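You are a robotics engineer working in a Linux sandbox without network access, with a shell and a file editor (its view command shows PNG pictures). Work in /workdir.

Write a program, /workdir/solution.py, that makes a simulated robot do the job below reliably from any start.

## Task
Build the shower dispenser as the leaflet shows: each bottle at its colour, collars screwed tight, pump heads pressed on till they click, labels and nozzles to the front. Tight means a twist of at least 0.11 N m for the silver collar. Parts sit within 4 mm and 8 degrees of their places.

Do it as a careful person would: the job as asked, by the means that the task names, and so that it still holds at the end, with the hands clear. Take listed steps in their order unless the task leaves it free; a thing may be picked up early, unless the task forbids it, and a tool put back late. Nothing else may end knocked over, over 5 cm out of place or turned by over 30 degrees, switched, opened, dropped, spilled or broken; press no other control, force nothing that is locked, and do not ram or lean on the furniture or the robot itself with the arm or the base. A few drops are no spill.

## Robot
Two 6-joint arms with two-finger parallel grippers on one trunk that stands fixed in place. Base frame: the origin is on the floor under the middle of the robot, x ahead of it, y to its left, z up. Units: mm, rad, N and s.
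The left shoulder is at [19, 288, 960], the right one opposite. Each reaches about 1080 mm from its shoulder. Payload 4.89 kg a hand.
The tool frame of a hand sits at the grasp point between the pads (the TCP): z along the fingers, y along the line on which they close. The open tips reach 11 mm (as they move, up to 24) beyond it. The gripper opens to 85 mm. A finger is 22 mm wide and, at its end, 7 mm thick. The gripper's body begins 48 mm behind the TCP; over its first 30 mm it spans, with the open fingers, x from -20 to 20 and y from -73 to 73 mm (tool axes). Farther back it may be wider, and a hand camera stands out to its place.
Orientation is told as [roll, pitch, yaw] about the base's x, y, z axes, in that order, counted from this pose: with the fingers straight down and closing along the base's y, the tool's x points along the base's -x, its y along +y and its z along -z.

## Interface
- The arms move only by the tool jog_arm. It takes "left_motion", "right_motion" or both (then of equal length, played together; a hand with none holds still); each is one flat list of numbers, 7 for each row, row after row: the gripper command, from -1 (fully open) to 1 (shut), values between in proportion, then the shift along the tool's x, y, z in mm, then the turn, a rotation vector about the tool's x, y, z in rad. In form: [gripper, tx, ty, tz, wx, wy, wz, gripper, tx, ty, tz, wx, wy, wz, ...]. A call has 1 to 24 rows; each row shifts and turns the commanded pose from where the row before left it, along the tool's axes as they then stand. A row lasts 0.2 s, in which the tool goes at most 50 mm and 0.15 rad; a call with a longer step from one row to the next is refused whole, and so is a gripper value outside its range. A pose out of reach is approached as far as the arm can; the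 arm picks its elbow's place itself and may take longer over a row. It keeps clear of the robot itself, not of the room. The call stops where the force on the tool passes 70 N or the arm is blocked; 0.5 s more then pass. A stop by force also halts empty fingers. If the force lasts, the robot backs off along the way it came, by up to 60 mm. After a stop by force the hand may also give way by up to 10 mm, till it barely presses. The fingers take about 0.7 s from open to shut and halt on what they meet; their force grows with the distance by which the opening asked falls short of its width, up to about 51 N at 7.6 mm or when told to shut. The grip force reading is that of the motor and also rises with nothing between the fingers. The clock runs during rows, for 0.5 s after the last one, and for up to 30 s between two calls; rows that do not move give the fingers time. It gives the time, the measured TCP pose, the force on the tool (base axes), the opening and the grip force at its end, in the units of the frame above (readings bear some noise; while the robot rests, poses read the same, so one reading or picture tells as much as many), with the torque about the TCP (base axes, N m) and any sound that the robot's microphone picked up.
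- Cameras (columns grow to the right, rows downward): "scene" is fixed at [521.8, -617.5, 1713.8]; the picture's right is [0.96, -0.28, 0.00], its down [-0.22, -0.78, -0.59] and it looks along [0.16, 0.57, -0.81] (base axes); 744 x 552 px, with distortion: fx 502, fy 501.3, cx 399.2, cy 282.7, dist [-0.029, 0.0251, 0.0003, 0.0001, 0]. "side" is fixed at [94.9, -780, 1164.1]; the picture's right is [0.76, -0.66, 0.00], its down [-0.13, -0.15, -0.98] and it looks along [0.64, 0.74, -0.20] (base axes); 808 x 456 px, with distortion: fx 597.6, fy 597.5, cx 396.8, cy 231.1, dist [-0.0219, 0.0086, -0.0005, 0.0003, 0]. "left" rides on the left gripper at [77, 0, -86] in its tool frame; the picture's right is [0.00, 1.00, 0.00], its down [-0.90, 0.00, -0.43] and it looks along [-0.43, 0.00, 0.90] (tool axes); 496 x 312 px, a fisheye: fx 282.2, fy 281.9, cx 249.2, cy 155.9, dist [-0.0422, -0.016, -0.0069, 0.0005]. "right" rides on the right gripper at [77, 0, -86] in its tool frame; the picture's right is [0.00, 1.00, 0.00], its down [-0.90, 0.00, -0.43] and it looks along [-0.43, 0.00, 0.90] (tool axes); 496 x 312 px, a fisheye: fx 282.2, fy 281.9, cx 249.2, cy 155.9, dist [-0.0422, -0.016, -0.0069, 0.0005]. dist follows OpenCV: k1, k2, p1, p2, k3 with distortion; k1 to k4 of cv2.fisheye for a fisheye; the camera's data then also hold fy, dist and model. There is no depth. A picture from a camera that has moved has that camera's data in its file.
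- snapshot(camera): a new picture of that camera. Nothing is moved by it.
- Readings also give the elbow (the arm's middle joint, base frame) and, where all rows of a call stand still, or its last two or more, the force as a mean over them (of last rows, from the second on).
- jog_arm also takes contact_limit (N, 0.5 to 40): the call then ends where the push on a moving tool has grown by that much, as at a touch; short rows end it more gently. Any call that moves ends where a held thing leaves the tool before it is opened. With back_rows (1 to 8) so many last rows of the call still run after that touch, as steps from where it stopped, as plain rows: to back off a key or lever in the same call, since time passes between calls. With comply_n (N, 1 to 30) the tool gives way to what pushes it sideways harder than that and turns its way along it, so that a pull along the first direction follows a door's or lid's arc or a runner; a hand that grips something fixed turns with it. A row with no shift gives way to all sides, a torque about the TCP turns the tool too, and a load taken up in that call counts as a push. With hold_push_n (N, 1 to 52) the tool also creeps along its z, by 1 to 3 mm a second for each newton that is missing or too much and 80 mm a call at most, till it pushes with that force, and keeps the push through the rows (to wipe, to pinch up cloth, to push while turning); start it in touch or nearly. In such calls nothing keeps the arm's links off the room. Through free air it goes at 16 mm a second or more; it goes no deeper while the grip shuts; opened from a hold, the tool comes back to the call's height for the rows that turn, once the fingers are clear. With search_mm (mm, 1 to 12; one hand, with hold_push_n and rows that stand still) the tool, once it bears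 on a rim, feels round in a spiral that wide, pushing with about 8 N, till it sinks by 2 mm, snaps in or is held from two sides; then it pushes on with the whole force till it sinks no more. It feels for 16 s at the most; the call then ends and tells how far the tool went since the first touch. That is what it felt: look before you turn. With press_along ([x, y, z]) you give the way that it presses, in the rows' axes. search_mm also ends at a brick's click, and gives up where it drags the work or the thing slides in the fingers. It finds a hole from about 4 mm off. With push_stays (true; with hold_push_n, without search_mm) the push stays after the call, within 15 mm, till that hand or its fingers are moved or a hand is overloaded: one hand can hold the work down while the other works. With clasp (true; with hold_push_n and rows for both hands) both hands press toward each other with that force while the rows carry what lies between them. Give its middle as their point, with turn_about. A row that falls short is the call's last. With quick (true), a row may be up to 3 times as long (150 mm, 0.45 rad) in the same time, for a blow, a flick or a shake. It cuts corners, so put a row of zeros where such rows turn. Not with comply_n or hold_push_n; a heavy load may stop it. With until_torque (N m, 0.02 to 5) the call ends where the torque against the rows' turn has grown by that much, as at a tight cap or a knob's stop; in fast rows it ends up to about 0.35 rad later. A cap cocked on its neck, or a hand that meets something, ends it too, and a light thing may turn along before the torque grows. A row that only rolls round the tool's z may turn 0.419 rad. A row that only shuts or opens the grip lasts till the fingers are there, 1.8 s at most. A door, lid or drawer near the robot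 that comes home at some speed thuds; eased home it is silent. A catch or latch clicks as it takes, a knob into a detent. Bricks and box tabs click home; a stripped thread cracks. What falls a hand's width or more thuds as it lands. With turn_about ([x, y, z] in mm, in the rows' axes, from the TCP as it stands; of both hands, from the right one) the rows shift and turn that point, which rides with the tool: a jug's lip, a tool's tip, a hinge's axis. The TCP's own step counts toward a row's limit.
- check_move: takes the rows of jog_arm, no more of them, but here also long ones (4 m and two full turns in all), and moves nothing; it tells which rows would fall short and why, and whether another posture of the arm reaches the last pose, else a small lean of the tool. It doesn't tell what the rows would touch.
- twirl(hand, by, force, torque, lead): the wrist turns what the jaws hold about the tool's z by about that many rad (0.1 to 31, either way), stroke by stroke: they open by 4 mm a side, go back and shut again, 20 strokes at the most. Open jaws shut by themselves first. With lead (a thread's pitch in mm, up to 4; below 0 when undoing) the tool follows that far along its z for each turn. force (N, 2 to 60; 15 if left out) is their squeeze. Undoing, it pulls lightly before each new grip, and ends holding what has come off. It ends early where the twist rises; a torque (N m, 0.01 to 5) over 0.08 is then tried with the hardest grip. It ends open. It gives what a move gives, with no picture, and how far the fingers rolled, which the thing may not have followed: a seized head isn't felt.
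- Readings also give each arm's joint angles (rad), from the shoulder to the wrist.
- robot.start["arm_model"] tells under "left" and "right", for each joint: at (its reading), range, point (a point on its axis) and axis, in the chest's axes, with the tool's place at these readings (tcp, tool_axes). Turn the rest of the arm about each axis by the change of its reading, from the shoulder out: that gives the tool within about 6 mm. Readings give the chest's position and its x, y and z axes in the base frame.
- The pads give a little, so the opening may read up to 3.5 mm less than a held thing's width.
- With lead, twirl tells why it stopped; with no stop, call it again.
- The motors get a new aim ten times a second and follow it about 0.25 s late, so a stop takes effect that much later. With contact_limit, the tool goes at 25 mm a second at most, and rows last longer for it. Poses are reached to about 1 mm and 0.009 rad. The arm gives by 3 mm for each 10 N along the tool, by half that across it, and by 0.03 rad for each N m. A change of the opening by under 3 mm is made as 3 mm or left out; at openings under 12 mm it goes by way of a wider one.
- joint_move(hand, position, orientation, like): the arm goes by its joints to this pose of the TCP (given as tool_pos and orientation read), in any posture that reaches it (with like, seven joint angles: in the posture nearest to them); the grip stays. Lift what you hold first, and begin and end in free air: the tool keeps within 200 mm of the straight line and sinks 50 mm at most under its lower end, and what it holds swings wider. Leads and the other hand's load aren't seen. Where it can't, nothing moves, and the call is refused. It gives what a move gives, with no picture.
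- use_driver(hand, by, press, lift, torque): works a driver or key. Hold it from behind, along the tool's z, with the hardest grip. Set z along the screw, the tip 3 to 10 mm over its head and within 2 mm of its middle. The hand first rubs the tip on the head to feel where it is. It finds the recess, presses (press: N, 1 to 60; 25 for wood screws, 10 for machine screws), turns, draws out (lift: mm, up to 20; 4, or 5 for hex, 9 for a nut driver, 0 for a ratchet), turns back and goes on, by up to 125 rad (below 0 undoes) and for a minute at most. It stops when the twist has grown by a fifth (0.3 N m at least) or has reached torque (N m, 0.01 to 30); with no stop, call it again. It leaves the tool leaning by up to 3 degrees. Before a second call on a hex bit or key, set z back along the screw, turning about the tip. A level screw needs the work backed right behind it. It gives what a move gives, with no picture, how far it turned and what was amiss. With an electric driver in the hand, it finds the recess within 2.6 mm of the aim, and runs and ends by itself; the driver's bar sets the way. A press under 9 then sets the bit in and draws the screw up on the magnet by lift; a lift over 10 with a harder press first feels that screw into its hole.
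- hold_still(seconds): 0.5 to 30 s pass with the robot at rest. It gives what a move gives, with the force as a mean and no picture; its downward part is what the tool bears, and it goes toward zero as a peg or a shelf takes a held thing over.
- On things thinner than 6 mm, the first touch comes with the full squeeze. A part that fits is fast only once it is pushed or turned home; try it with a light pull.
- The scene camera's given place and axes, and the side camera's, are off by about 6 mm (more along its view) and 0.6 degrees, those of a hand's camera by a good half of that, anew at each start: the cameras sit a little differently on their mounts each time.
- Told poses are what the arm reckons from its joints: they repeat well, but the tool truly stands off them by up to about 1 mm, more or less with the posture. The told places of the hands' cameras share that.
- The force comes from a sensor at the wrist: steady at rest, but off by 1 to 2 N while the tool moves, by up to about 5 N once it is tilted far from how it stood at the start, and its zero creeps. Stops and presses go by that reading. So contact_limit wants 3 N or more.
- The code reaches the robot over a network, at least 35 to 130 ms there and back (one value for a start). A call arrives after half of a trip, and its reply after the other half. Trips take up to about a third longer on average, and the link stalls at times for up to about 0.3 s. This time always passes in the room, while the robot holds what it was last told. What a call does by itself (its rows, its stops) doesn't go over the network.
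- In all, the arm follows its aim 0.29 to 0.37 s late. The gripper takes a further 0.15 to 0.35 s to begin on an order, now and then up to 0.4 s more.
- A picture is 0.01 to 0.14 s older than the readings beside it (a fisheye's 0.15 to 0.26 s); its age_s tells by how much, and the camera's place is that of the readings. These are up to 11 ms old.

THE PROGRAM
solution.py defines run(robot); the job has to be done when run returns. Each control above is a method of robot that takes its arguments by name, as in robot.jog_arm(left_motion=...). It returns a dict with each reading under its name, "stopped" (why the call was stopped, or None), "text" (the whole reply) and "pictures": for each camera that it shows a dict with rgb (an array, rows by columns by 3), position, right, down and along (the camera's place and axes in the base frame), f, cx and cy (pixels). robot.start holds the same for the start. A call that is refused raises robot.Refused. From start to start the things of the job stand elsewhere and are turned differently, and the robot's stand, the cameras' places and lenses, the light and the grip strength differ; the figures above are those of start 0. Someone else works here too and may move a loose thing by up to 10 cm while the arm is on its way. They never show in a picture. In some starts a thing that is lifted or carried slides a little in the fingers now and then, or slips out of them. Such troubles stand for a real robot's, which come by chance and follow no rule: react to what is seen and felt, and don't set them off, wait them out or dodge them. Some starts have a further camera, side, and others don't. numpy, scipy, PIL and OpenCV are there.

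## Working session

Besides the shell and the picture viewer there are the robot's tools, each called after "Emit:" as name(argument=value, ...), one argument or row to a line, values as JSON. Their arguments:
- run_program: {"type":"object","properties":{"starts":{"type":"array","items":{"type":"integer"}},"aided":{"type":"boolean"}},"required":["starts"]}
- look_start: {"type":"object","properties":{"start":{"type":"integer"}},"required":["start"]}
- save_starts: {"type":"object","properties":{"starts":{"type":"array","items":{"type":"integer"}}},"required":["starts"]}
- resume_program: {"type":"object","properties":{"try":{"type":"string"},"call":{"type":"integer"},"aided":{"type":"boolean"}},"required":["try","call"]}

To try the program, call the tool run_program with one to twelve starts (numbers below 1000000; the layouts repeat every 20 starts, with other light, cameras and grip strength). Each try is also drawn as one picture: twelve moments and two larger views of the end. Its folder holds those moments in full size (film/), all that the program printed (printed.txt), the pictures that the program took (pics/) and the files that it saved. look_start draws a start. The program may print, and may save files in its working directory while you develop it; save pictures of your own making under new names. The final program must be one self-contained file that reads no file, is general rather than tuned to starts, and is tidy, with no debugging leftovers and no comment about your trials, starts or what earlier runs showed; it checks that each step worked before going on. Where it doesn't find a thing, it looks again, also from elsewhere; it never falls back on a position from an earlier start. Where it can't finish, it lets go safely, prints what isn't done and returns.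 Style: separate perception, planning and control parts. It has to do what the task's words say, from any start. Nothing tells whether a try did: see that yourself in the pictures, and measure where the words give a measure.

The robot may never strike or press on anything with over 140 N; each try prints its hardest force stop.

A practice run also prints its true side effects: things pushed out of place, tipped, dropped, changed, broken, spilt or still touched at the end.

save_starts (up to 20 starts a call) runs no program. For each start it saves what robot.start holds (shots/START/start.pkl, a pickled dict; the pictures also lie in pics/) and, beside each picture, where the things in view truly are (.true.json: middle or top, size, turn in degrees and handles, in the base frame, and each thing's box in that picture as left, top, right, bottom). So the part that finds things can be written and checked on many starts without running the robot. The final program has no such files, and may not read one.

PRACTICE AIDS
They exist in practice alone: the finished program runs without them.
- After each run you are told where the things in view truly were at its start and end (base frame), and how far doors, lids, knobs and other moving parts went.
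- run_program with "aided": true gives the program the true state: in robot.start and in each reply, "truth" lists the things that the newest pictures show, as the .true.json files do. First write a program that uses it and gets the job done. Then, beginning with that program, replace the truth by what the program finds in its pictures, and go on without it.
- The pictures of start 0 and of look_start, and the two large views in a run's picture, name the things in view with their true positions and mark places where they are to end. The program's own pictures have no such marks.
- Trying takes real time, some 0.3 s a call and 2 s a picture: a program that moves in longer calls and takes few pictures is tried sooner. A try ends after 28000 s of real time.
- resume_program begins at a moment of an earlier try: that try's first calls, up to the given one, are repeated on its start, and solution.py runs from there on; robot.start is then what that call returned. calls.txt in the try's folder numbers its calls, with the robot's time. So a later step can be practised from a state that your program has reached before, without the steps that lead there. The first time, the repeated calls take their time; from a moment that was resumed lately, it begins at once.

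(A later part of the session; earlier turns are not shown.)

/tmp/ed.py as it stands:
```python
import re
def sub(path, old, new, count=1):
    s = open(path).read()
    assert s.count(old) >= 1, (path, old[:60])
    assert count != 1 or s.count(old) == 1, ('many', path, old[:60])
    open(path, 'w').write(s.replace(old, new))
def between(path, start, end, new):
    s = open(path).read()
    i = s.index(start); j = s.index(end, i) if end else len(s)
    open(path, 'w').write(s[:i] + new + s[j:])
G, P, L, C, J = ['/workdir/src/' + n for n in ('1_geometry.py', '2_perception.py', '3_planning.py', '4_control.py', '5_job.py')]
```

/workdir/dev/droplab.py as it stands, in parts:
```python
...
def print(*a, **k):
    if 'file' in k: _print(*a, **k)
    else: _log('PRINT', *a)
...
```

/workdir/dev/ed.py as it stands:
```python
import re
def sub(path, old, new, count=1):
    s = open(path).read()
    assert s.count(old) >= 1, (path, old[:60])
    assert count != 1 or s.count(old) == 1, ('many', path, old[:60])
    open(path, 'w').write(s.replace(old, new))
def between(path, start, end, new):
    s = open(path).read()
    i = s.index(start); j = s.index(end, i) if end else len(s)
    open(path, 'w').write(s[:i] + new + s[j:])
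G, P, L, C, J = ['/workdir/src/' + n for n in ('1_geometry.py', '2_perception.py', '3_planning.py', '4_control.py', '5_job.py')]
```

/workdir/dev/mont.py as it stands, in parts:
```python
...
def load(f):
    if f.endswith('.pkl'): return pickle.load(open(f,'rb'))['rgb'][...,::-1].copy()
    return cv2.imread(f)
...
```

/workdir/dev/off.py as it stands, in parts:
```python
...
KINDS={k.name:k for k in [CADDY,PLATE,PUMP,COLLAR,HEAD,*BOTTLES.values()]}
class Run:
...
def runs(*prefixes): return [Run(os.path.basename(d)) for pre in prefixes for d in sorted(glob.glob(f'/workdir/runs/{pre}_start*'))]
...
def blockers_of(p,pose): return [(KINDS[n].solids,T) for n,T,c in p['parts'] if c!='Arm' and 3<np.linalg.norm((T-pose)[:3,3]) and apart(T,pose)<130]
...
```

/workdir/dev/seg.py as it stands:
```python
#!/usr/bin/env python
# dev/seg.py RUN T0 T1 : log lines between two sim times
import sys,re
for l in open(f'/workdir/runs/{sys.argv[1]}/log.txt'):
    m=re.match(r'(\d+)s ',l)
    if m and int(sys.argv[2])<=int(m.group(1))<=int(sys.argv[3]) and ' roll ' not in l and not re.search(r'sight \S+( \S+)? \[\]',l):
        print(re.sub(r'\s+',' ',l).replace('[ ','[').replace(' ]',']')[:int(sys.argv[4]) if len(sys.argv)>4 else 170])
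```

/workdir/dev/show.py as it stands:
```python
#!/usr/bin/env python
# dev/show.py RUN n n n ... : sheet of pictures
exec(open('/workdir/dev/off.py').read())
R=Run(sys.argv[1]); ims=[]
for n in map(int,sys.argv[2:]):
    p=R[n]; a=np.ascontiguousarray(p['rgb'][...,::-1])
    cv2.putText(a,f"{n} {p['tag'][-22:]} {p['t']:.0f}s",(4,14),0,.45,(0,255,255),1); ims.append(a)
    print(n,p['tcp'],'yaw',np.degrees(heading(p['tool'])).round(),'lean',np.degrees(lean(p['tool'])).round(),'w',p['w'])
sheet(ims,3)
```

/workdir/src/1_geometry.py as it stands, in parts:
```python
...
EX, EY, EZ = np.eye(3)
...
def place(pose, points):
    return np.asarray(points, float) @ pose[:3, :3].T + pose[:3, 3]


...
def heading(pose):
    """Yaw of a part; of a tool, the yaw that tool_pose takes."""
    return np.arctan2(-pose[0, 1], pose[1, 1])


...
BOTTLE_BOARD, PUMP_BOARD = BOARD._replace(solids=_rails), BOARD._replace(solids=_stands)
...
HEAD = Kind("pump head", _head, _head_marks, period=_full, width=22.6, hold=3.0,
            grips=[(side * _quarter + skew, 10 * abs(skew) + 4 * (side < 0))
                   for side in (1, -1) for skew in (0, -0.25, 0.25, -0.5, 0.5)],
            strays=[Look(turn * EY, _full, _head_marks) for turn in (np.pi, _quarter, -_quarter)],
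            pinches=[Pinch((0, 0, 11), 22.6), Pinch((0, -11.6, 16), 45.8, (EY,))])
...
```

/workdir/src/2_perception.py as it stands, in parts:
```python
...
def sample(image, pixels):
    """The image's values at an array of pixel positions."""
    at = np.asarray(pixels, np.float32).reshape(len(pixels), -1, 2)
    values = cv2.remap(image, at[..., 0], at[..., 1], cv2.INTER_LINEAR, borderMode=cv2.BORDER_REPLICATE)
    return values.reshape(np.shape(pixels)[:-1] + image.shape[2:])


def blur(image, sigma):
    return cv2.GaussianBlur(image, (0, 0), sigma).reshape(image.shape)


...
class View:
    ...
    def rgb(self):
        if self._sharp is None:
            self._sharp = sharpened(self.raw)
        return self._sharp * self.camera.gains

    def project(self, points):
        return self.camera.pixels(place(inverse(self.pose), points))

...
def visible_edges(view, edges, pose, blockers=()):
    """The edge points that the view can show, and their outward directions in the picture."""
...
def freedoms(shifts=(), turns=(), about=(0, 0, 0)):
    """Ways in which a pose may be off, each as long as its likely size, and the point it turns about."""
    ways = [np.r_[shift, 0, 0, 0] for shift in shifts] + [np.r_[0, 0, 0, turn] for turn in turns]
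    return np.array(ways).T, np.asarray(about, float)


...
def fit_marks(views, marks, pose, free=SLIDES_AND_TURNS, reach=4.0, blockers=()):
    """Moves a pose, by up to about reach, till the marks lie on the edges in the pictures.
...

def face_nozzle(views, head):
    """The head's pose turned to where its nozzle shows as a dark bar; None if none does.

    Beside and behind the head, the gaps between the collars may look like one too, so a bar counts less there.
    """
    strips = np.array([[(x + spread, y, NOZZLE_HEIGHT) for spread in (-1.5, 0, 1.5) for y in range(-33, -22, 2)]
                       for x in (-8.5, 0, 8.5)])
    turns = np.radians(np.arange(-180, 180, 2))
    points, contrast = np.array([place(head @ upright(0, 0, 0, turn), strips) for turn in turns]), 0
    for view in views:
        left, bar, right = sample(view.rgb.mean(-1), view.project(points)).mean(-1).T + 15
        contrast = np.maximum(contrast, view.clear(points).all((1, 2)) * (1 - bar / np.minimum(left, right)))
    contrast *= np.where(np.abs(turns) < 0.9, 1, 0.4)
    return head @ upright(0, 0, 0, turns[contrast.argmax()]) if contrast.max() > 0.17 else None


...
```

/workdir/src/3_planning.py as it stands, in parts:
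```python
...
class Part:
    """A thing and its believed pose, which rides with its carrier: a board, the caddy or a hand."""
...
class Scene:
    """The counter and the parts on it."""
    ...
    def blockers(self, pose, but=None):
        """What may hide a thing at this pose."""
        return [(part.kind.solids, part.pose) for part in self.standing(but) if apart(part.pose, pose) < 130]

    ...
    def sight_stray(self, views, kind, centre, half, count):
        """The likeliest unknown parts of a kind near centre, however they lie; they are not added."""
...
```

```bash
cd /workdir
f() { python dev/seg.py 026_start$1 $2 $3 140 | grep -v "refit caddy\|refit pump head top\|refit collar top\| seated \| grip "; }
echo == 83; f 83 757 1254 | head -34; echo == 87; f 87 681 800; echo == 98; f 98 272 320;  f 98 687 825
```

```text
== 83
764s #77 refit pump head sup 0.92 n126 d [0.5 -0.1 0.] 0.6 err [-0.5 -0.9 -0.3 0. 0.] 
768s #78 refit pump head sup 0.86 n123 d [-0.1 0.3 0.] 0.1 err [-0.5 -0.5 -0.3 0.1 0.] 
770s took pump head w 22.8 yaw 90 lean 0 cost 1 at [579.7 -65.5 872.9] 
776s heard thud 
776s DROP pump head [580. 214.2 1002.9] rows 20 
777s SLIP pump head at [580. 214.2 1002.9] from [579. -65.3 845.7] caddy [564.7 153.9 837.7] 
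777s PRINT Starting anew: the pump head slipped out of the fingers. 
847s #93 sight pump head ['[729. 218.7 846.8] -170 t88 err [2.2 0.2 0.4 63.1 84.]'] 
859s #96 sight pump head ['[730.3 218.9 844.4] -170 t88 err [3.5 0.3 -2. 62.7 84.]'] 
865s #97 refit pump head sup 0.91 n131 d [0.3 -0. 0.] 0.4 err [3.8 0.4 -2. 63. 84.] 
872s #98 refit pump head sup 0.86 n115 d [0.3 0.9 0.] 0.7 err [4. 1.4 -2. 63.7 84.] 
882s take RAISED Lost('the pump head could not be taken') 
882s PRINT Starting anew: the pump head could not be taken. 
891s #101 sight pump head ['[729.6 220. 840.9] -170 t91 err [2.8 1.5 -6.3 63.4 84.]'] 
904s #104 sight pump head ['[728.8 218.8 847.6] -169 t88 err [2. 0.3 1. 63.7 84.]'] 
911s #105 refit pump head sup 0.82 n133 d [0.2 0.3 0.] -0.2 err [2.2 0.6 1. 63.5 84.] 
916s #106 refit pump head sup 0.91 n128 d [-0.5 0.4 0.] -1.2 err [1.7 0.8 1. 62.3 84.] 
924s take RAISED Lost('the pump head could not be taken') 
924s PRINT Starting anew: the pump head could not be taken. 
936s #109 sight pump head ['[728.8 218.8 847.] -170 t87 err [1.9 0.3 0.7 63.2 84.]'] 
946s #112 sight pump head ['[729. 218.9 846.7] -170 t87 err [2.2 0.3 0.5 62.8 84.]'] 
951s #113 refit pump head sup 0.92 n133 d [0.4 -0.1 0.] 0.1 err [2.6 0.2 0.5 62.9 84.] 
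960s #114 refit pump head sup 0.93 n130 d [-0.1 1. 0.] -0.6 err [2.5 1.2 0.5 62.2 84.] 
968s take RAISED Lost('the pump head could not be taken') 
968s PRINT Starting anew: the pump head could not be taken. 
977s #117 sight pump head ['[728.6 219.1 846.2] -170 t84 err [1.8 0.7 0.7 63.1 84.]'] 
989s #120 sight pump head ['[728.8 218.9 848.1] -169 t84 err [2. 0.6 2.7 63.8 84.]'] 
996s #121 refit pump head sup 0.85 n111 d [-0. 0. 0.] -1.1 err [2. 0.5 2.7 62.7 84.] 
999s #122 refit pump head sup 0.82 n113 d [-0.1 0. 0.] 0.2 err [1.9 0.5 2.7 62.9 84.] 
1004s take RAISED Lost('the pump head could not be taken') 
1004s PRINT Starting anew: the pump head could not be taken. 
1010s #125 sight pump head ['[728.3 219.6 846.1] -169 t84 err [1.4 1.2 0.3 63.5 84.]'] 
1021s #128 sight pump head ['[728.5 220.8 844.6] -168 t86 err [1.6 2.6 -1.3 64.7 84.]'] 
1026s #129 refit pump head sup 0.81 n167 d [-0.2 -0.2 0.] 0.2 err [1.4 2.4 -1.3 64.9 84.] 
== 87
687s #67 refit pump head sup 0.93 n127 d [0.8 -0. 0.] -0.1 err [-0.1 0.1 -0.2 0.3 0.] 
692s #68 refit pump head sup 0.86 n122 d [-0. 0.1 0.] 0.1 err [-0.1 0.1 -0.2 0.4 0.] 
693s took pump head w 22.9 yaw 91 lean 0 cost 1 at [529.6 -169.5 873.2] 
701s heard thud, thud 
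701s DROP pump head [576. 83.7 1004.1] rows 3 
703s SLIP pump head at [576. 83.7 1004.1] from [529. -169.4 845.8] caddy [575.2 23.8 837.8] 
703s PRINT Starting anew: the pump head slipped out of the fingers. 
785s #87 sight pump head ['[507.4 425.5 835.7] -1 t83 err [-15.3 674.5 -18.7 -2.4 0.]', '[498.7 222.3 838.4] 179 t83 err [-23.9 494.5 -16. 1
796s #90 sight pump head ['[507.8 390.6 834.3] 177 t74 err [-15.1 662.7 -18.7 175.7 0.]'] 
796s RESULT head@681+115 FAIL the pump head or its place can't be got 
== 98
272s #38 refit purple bottle top sup 0.91 n151 d [-0.5 -0.8 0.] -1.5 err [-0.6 -0.5 0.1 -1.6 0.] 
278s #39 refit lock plate sup 0.93 n278 d [0.2 0.5 0.] -0.1 err [-0.2 0.2 -1.1 -0.1 0.] 
282s #40 refit lock plate sup 0.80 n211 d [-0.3 0.3 0.] 0.1 err [-0.5 0.5 -1.1 -0.1 0.] 
284s took lock plate w 40.0 yaw 88 lean 0 cost 1 at [685.6 398.6 874.5] 
288s heard thud 
288s DROP lock plate [736.5 102. 974.6] rows 14 
290s SLIP lock plate at [736.5 101.9 974.6] from [685.6 397.7 853.9] caddy [664.9 102.3 838.1] 
290s PRINT Starting anew: the lock plate slipped out of the fingers. 
303s #43 sight lock plate ['[735.9 102. 834.3] 86 t1 err [0.9 -0. -3.7 -0.1 0.]', '[740.7 161.8 833.1] 85 t1 err [5.7 59.8 -4.9 -0.6 0.]'] 
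319s #46 sight lock plate ['[735.7 101.9 834.9] 86 t2 err [0.7 -0.1 -3.1 -0.1 0.]'] 
319s RESULT plate@272+47 FAIL the lock plate or its place can't be got 
694s #71 refit pump head sup 0.92 n101 d [0.1 0.3 0.] -0.7 err [-0.4 0.2 0.1 0.3 0.] 
698s #72 refit pump head sup 0.75 n101 d [0.3 -0.2 0.] -0.1 err [-0.2 0.1 0.1 0.1 0.] 
700s took pump head w 22.9 yaw 45 lean 0 cost 3 at [687.7 -57.8 873.3] 
704s heard thud 
704s DROP pump head [680.8 162. 1003.5] rows 13 
705s SLIP pump head at [680.8 162. 1003.5] from [687.4 -59.3 846.1] caddy [664.9 102.1 838.1] 
705s PRINT Starting anew: the pump head slipped out of the fingers. 
740s #81 sight pump head ['[751.7 180.1 824.] 8 t3 err [37.5 62.7 -22.7 -133.3 107.]', '[584.5 282.2 846.3] 0 t88 err [-121.1 164.6 -9.2 -14
802s #93 sight pump head ['[722.7 117.5 853.7] 10 t93 err [-1.5 -2.1 -3. -131. 107.]'] 
822s #96 sight pump head ['[723.1 117.3 854.] 8 t95 err [-1.1 -2. -3.2 -132.8 107.]'] 
822s RESULT head@687+135 FAIL the pump head or its place can't be got 
```

```bash
cd /workdir; f() { python dev/seg.py 026_start$1 $2 $3 150 | grep -v "refit caddy\|refit pump head top\|refit collar top\| seated \| grip "; }
echo == 88; f 88 864 1390; echo == 86; f 86 1333 2185 | head -40
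```

```text
== 88
864s RESULT head@649+215 ok 
873s #106 refit pump head sup 0.93 n128 d [-0.1 0.1 0.] 0.4 err [-0.4 -0.3 0.1 0.2 0.] 
878s #107 refit pump head sup 0.84 n122 d [0. 0.1 0.] 0.0 err [-0.4 -0.1 0.1 0.2 0.] 
879s took pump head w 22.8 yaw 94 lean 0 cost 1 at [597. -316.8 873.4] 
886s heard thud 
886s DROP pump head [630. 36.8 1012.2] rows 0 
887s heard thud 
887s SLIP pump head at [630. 36.8 1012.1] from [597.1 -316.9 846.1] caddy [629.4 36.3 838.1] 
887s PRINT Starting anew: the pump head slipped out of the fingers. 
999s #132 sight pump head ['[547.9 235.9 840.9] -0 t82 err [-59.9 127.3 -135.4 88.8 0.]'] 
1141s #159 sight pump head ['[548.5 221.9 839.5] -178 t81 err [-59.3 136.9 -136.5 -89.4 0.]'] 
1162s #162 sight pump head ['[550. 199.8 834.5] -177 t77 err [-57.9 114.4 -141. -87.9 0.]'] 
1162s PRINT Sliding the caddy aside to make room. 
1280s stopped stopped in row 15 (left hand): the force on the tool passed its limit at 72 N (the readings are from after the stop) (hand on the other 
1280s RESULT head@864+415 FAIL the right arm was stopped on its way: st 
1290s #183 sight pump head ['[674.7 -90.4 856.4] 95 t101 err [1.8 -168.6 -123.8 -177.4 0.]'] 
1323s #189 sight pump head ['[672.3 -90.1 854.3] 95 t98 err [-0.3 -168.3 -125.4 -177.4 0.]'] 
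1370s #198 sight pump head ['[721.7 -85.4 843.] -87 t96 err [26. -164.3 -136.5 1.2 0.]'] 
1390s #201 sight pump head ['[709. -85.4 848.1] -86 t95 err [13.6 -164.7 -131.1 2.4 0.]'] 
1390s PRINT Sliding the caddy aside to make room. 
1390s Traceback (most recent call last): 
== 86
1333s RESULT head@1040+292 ok 
1361s #175 sight pump head ['[495. -418.9 851.5] 175 t173 err [-177.3 -420.9 -136. -94. 1.]'] 
1382s #178 sight pump head ['[497.1 -376.3 846.1] 0 t97 err [-186.2 -401.2 -133.5 91.4 1.]'] 
1392s #179 refit pump head sup 0.54 n118 d [2.9 0.7 0.] -1.3 err [-183.4 -400.2 -133.5 90.1 1.] 
1396s #180 refit pump head sup 0.53 n117 d [-0.2 3.3 0.] -0.5 err [-183.8 -396.7 -133.5 89.6 1.] 
1400s take RAISED Lost('the pump head could not be taken') 
1400s PRINT Starting anew: the pump head could not be taken. 
1492s #198 sight pump head ['[780.3 195.7 843.5] 96 t90 err [51.3 195.3 -14.6 -65.5 84.]'] 
1530s #207 sight pump head ['[683.5 -90.3 836.2] -95 t85 err [-68.2 -110.5 -20.5 104.1 84.]'] 
1578s #216 sight pump head ['[492.5 -62.6 853.1] 1 t173 err [-179.8 -87.6 -134.1 91.8 1.]', '[497.2 -416.9 829.9] -178 t6 err [-243.2 -416.6 -18.7 21.
1619s #222 sight pump head ['[496.7 -366.6 845.9] -0 t96 err [-186.6 -391.3 -133.6 90.9 1.]'] 
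1628s #223 refit pump head sup 0.48 n115 d [1. 3.8 0.] 2.2 err [-185.6 -388.1 -133.6 93.1 1.] 
1631s #224 refit pump head sup 0.44 n116 d [0.6 2.1 0.] 0.5 err [-185. -386.1 -133.6 93.5 1.] 
1636s take RAISED Lost('the pump head could not be taken') 
1636s PRINT Starting anew: the pump head could not be taken. 
1677s #233 sight pump head ['[479.2 -180.2 850.1] -0 t85 err [-185.6 -204.9 -126.7 90.9 1.]'] 
1775s #251 sight pump head ['[660.5 -88.5 836.6] 87 t84 err [-67.9 -109.5 -20. -74.3 84.]'] 
1821s #260 sight pump head ['[492.9 -57.7 852.1] 0 t171 err [-179.2 -82.3 -135.1 91.1 1.]', '[503. -413.9 848.6] -179 t93 err [-180.5 -415.5 -130.1 -8
1860s #266 sight pump head ['[495.5 -364.9 848.] 1 t96 err [-187.7 -389.8 -131.4 91.6 1.]'] 
1868s #267 refit pump head sup 0.36 n108 d [-0.8 -0.7 0.] 5.3 err [-188.5 -391.6 -131.4 96.9 1.] 
1868s take RAISED Lost('the pump head is not where it was') 
1868s PRINT Starting anew: the pump head is not where it was. 
1950s #285 sight pump head ['[782.7 195.7 840.9] 96 t91 err [53.7 195.3 -17.2 -65.3 84.]'] 
1986s #294 sight pump head ['[683.7 -90.5 833.9] -95 t85 err [-68. -110.7 -22.8 104.1 84.]', '[711.5 -100.6 828.7] -82 t4 err [-38.7 -110.8 -19.5 117.
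2076s #312 sight pump head ['[679.1 -87.2 841.8] 85 t94 err [-49.9 -108.8 -17.2 -76.5 84.]'] 
2119s #321 sight pump head ['[780.8 195.9 843.] 95 t90 err [52. 195.4 -15. -66. 84.]'] 
2157s #330 sight pump head ['[683.8 -90.6 834.3] -95 t85 err [-67.9 -110.9 -22.4 104.4 84.]'] 
2177s RESULT head@1333+844 FAIL no pump head was found 
2177s PRINT The dispenser is built. 
```

```bash
cd /workdir; grep "force on the tool passed" runs/026_start88/log.txt runs/026_start88/calls.txt runs/026_start88/printed.txt | cut -c1-400; python dev/seg.py 026_start88 1162 1281 130 | head -20; python - <<'E'
exec(open('/workdir/dev/off.py').read())
R=Run('026_start88')
for p in R.P.values():
    if 1155<p['t']<1292: print(p['n'],p['t'],p['side'],p['tag'][-25:],p['tcp'].round(),np.degrees(heading(p['tool'])).round())
E
python dev/show.py 026_start83 97 98 105 106 113 114
```

```text
runs/026_start88/log.txt:1280s stopped stopped in row 15 (left hand): the force on the tool passed its limit at 72 N (the readings are from after the stop) (hand on the other arm)
1162s #162 sight pump head ['[550. 199.8 834.5] -177 t77 err [-57.9 114.4 -141. -87.9 0.]'] 
1162s PRINT Sliding the caddy aside to make room. 
1176s #163 refit caddy sup 0.88 n116 d [-0. 0.6 0.] 0.0 err [0.3 -0.2 0.1 -0.1 0.] 
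1204s #166 refit caddy sup 0.92 n278 d [0.9 -1.4 0.] -0.6 err [-0.3 -0.4 0.1 -0. 0.] 
1204s #166 refit caddy sup 0.34 n350 d [-1.1 -0.7 0.] -0.9 err [-59.3 0.3 0.1 -0.4 0.] 
1204s #166 refit caddy sup 0.63 n322 d [-0.1 0.9 0.] -0.4 err [-1.3 -60.3 0.1 0.1 0.] 
1280s stopped stopped in row 15 (left hand): the force on the tool passed its limit at 72 N (the readings are from after the stop)
1280s RESULT head@864+415 FAIL the right arm was stopped on its way: st 
161 1157.0 right fit_heads-find-examine [540. 234. 944.] -0.0
162 1162.1 right fit_heads-find-examine [551. 250. 944.] -69.0
163 1176.5 left fit_heads-slide_caddy [ 629.   37. 1024.] -90.0
164 1197.1 left ds-slide_caddy-find_again [ 660.    7. 1068.] -0.0
165 1199.8 left ds-slide_caddy-find_again [ 674.  -24. 1068.] 52.0
166 1203.8 left ds-slide_caddy-find_again [ 675.   36. 1068.] -52.0
167 1213.9 right fit_heads-examine [552. 196. 944.] 69.0
168 1219.0 right fit_heads-examine [542. 211. 944.] 0.0
169 1224.1 right fit_heads-examine [552. 228. 943.] -69.0
170 1230.1 right fit_heads-find [ 521.  212. 1069.] -0.0
171 1232.9 right fit_heads-find [ 535.  182. 1068.] 52.0
172 1236.8 right fit_heads-find [ 536.  242. 1068.] -51.0
173 1243.8 right fit_heads-find [ 450.  212. 1067.] -0.0
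174 1246.5 right fit_heads-find [ 466.  182. 1068.] 51.0
175 1250.5 right fit_heads-find [ 465.  241. 1068.] -51.0
176 1257.5 right fit_heads-find [ 601.  211. 1068.] -0.0
177 1260.2 right fit_heads-find [ 616.  181. 1068.] 52.0
178 1264.2 right fit_heads-find [ 600.  223. 1068.] -51.0
179 1273.3 right fit_heads-find [ 485.  301. 1067.] -3.0
180 1276.0 right fit_heads-find [ 492.  298. 1070.] 54.0
181 1283.8 right fit_heads-find [ 601. -246. 1061.] -1.0
182 1286.5 right fit_heads-find [ 623. -274. 1068.] 52.0
183 1290.5 right fit_heads-find [ 625. -214. 1068.] -51.0
97 [ 665.5  197.9 1035.9] yaw -1.0 lean 1.0 w 41.2
98 [660.7 173.4 984.3] yaw 36.0 lean 13.0 w 41.2
105 [ 706.1  174.2 1026.7] yaw 116.0 lean 22.0 w 40.5
106 [707.2 165.3 971.8] yaw 86.0 lean 18.0 w 40.5
113 [ 672.1  186.6 1036.5] yaw 3.0 lean 1.0 w 64.0
114 [688.2 161.8 965.6] yaw 72.0 lean 16.0 w 64.0
```

View /workdir/v/m.png

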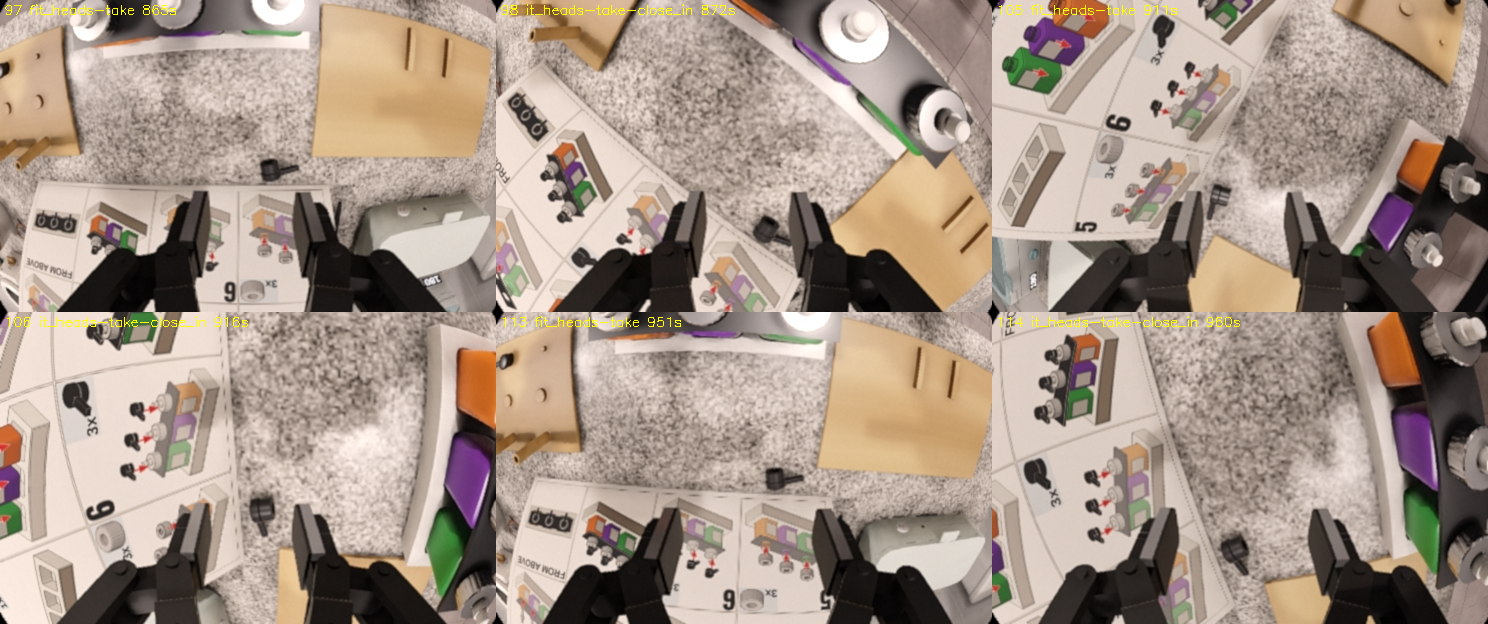

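```bash
cd /workdir
cat > dev/falsehead.py <<'E'
exec(open('/workdir/dev/off.py').read())
import re
def scene_of(p):
    sc=Scene(); sc.counter=p['counter']; sc.boards=[Part(BOTTLE_BOARD,p['boards'][0]),Part(PUMP_BOARD,p['boards'][1])]
    sc.parts=[Part(KINDS[n],T) for n,T,c in p['parts'] if c!='Arm']; return sc
out=[]
for R in runs(*sys.argv[1:]):
    for l in open(f'/workdir/runs/{R.name}/log.txt'):
        m=re.match(r'\d+s #(\d+) sight pump head \[\'\[([^\]]*)\]',l)
        if not m: continue
        n=int(m.group(1)); p=R[n]
        if 'fit_heads' not in p['tag'] or not p['tag'].endswith('examine'): continue
        at=np.array(m.group(2).split(),float); views=[R[n-k]['v'] for k in (0,1,2)]; sc=scene_of(p)
        for q in sc.sight_stray(views,HEAD,at,(20,20),1):
            d=min([np.linalg.norm(np.array(x['centre'])-q.middle) for k in (0,1,2) for x in R[n-k]['truth'] if 'head' in x['name'] and 'size' in x],default=999)
            out.append((R.name,n,q.pose,d))
pickle.dump(out,open(f'/tmp/heads_{sys.argv[1]}.pkl','wb')); print(len(out),sum(o[3]>12 for o in out))
E
python dev/falsehead.py 025 & python dev/falsehead.py 026; wait
python - <<'E'
import json,glob
T={}
for f in glob.glob('/workdir/shots/[0-9]/pics/*.true.json')+glob.glob('/workdir/shots/1[0-9]/pics/*.true.json'):
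    t=json.load(open(f)); t=t['things'] if isinstance(t,dict) else t
    for x in t:
        if 'foot_top_z' in x and x['foot_top_z'][1]>1040: T.setdefault(x['name'],[]).append((*x['centre'][:2],x['foot_top_z'][1]))
import numpy as np
for k,v in T.items(): print(k,np.min(v,0),np.max(v,0))
E
```

```text
48 0
74 7
```

View /workdir/start0/pics/000_scene.png

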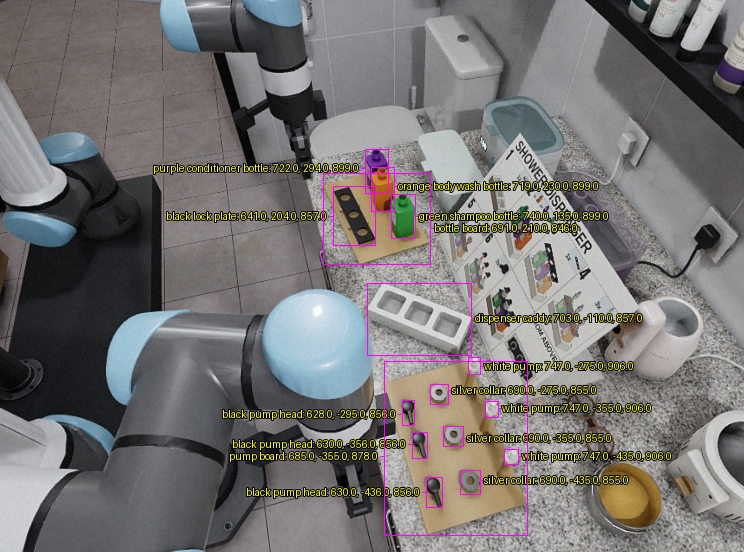

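```bash
cd /workdir; python - <<'E'
exec(open('dev/ed.py').read())
sub(P,'''def face_nozzle(''','''def darkness(views, silhouette, pose, blockers):
    """The share of a silhouette that is clearly darker inside than outside, all over the thing alike."""
    darker = [np.zeros(0)]
    for view in views:
        points, normals = visible_edges(view, silhouette, pose, blockers)
        if len(points):
            pixels, light = view.project(place(pose, points)), blur(view.rgb.mean(-1), 1.2) + 15
            inside, outside = (sample(light, pixels + offset * normals)[:] for offset in (-3, 4))
            darker.append(outside > 1.25 * np.maximum(inside, np.median(inside)))
    return np.mean(np.concatenate(darker + [[0]]))


def face_nozzle(''')
E
cat > /tmp/d.py <<'E'
exec(open('/workdir/dev/off.py').read())
O=pickle.load(open('/tmp/heads_025.pkl','rb'))+pickle.load(open('/tmp/heads_026.pkl','rb')); RS={}; T=[];F=[]
for name,n,pose,d in O:
    R=RS.setdefault(name,None) or Run(name); RS[name]=R
    views=[R[n-k]['v'] for k in (0,1,2)]; b=blockers_of(R[n],pose)
    s=darkness(views,HEAD.marks[0][0],pose,b); sup=fit_marks(views,HEAD.marks,pose,freedoms([.3*EX,.3*EY]),2,b).support
    (F if d>12 else T).append((round(s,2),round(sup,2),name[-3:],n))
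print('true',[(float(a),float(b),c,d) for a,b,c,d in sorted(T)[:10]],np.median([t[0] for t in T])); print('false',[(float(a),float(b),c,d) for a,b,c,d in sorted(F)])
E
python /tmp/d.py
```

```text
true [(0.72, 0.84, 't89', 170), (0.73, 0.82, 't89', 178), (0.76, 0.84, 't85', 78), (0.77, 0.7, 't98', 96), (0.79, 0.79, 't90', 130), (0.79, 0.87, 't87', 112), (0.79, 0.88, 't87', 105), (0.79, 0.9, '143', 66), (0.8, 0.84, 't87', 98), (0.8, 0.93, '171', 84)] 0.92
false [(0.19, 0.62, 't88', 162), (0.21, 0.68, 't87', 90), (0.48, 0.61, 't88', 201), (0.54, 0.69, 't86', 178), (0.57, 0.69, 't86', 222), (0.58, 0.65, 't86', 266), (0.89, 0.64, 't83', 158)]
```

```bash
cd /workdir; cat > /tmp/d2.py <<'E'
exec(open('/workdir/dev/falsehead.py').read().split('out=[]')[0])
T=[];F=[];M=[]
for R in [Run(a) for a in sys.argv[1:]]:
    ns=[int(m.group(1)) for l in open(f'/workdir/runs/{R.name}/log.txt') for m in [re.match(r'\d+s #(\d+) sight pump head',l)] if m]
    ns=[n for n in ns if R[n]['tag']=='fit_heads-find'][:16]
    for n in ns:
        p=R[n]; views=[R[n-k]['v'] for k in (0,1,2)]; sc=scene_of(p); c=R[n-2]['tcp']+(38,0,0)
        known=[U for nm,U,_ in p['parts'] if nm=='pump head']
        tr=[np.array(x['centre']) for k in (0,1,2) for x in R[n-k]['truth'] if 'head' in x['name'] and 'size' in x]
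        tr=[t for t in tr if np.all(abs(t-c)[:2]<(130,170)) and 830<t[2]<975 and all(np.linalg.norm(t[:2]-U[:2,3])>20 for U in known)]
        hit=False
        for q in sc.sight_stray(views,HEAD,c,(130,170),4):
            s=round(float(darkness(views,HEAD.marks[0][0],q.pose,sc.blockers(q.pose))),2)
            ok=any(np.linalg.norm(t-q.middle)<14 for t in tr); hit|=ok
            (T if ok else F).append(s)
        if tr and not hit: M.append((R.name[-2:],n,tr[0].round().tolist()))
print('true',sorted(T)); print('false',sorted(F)); print('missed',M)
E
python /tmp/d2.py 026_start83 026_start86 026_start87 026_start84 & python /tmp/d2.py 026_start88 026_start89 026_start98 026_start85 026_start90; wait
```

```text
true [0.79, 0.83, 0.88, 0.88, 0.9, 0.91, 0.92, 0.92, 0.92, 0.94, 0.95, 0.96, 0.96, 0.96, 0.97, 0.97, 0.98, 0.98, 0.99, 1.0]
false [0.0, 0.0, 0.01, 0.06, 0.13, 0.37, 0.38, 0.39, 0.45, 0.49, 0.58, 0.6, 0.61, 0.66, 0.85, 0.87, 0.92, 0.99]
missed [('86', 129, [739.0, 11.0, 858.0]), ('86', 138, [739.0, 11.0, 858.0]), ('86', 147, [739.0, 11.0, 858.0]), ('86', 150, [739.0, 11.0, 858.0]), ('86', 162, [739.0, 11.0, 858.0])]
true [0.57, 0.63, 0.85, 0.85, 0.85, 0.88, 0.9, 0.91, 0.93, 0.96, 0.96, 0.96, 0.96, 0.99, 1.0, 1.0, 1.0]
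false [0.0, 0.07, 0.07, 0.45, 0.49, 0.59, 0.65, 0.66, 0.8, 0.85, 0.86, 0.93]
missed [('98', 81, [715.0, 106.0, 856.0]), ('98', 90, [715.0, 106.0, 856.0]), ('98', 107, [746.0, 73.0, 850.0]), ('98', 116, [746.0, 73.0, 850.0]), ('98', 119, [746.0, 73.0, 850.0]), ('98', 122, [746.0, 73.0, 850.0]), ('98', 128, [746.0, 73.0, 850.0])]
```

```bash
cd /workdir && ls && wc -l src/* && cat build.sh && cat dev/ed.py
```

```text
build.sh
dev
pics
runs
shots
solution.py
src
start0
tr.py
v
   357 src/1_geometry.py
   459 src/2_perception.py
   441 src/3_planning.py
   304 src/4_control.py
   525 src/5_job.py
  2086 total
#!/bin/sh
# ./build.sh [dev [extra files]] -> solution.py
cd /workdir; cat src/[1-5]*.py > solution.py
if [ "$1" = dev ]; then shift; cat dev/harness.py "$@" >> solution.py; fi
python -c "import ast;ast.parse(open('solution.py').read())" && wc -l solution.py
import re
def sub(path, old, new, count=1):
    s = open(path).read()
    assert s.count(old) >= 1, (path, old[:60])
    assert count != 1 or s.count(old) == 1, ('many', path, old[:60])
    open(path, 'w').write(s.replace(old, new))
def between(path, start, end, new):
    s = open(path).read()
    i = s.index(start); j = s.index(end, i) if end else len(s)
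    open(path, 'w').write(s[:i] + new + s[j:])
G, P, L, C, J = ['/workdir/src/' + n for n in ('1_geometry.py', '2_perception.py', '3_planning.py', '4_control.py', '5_job.py')]
```

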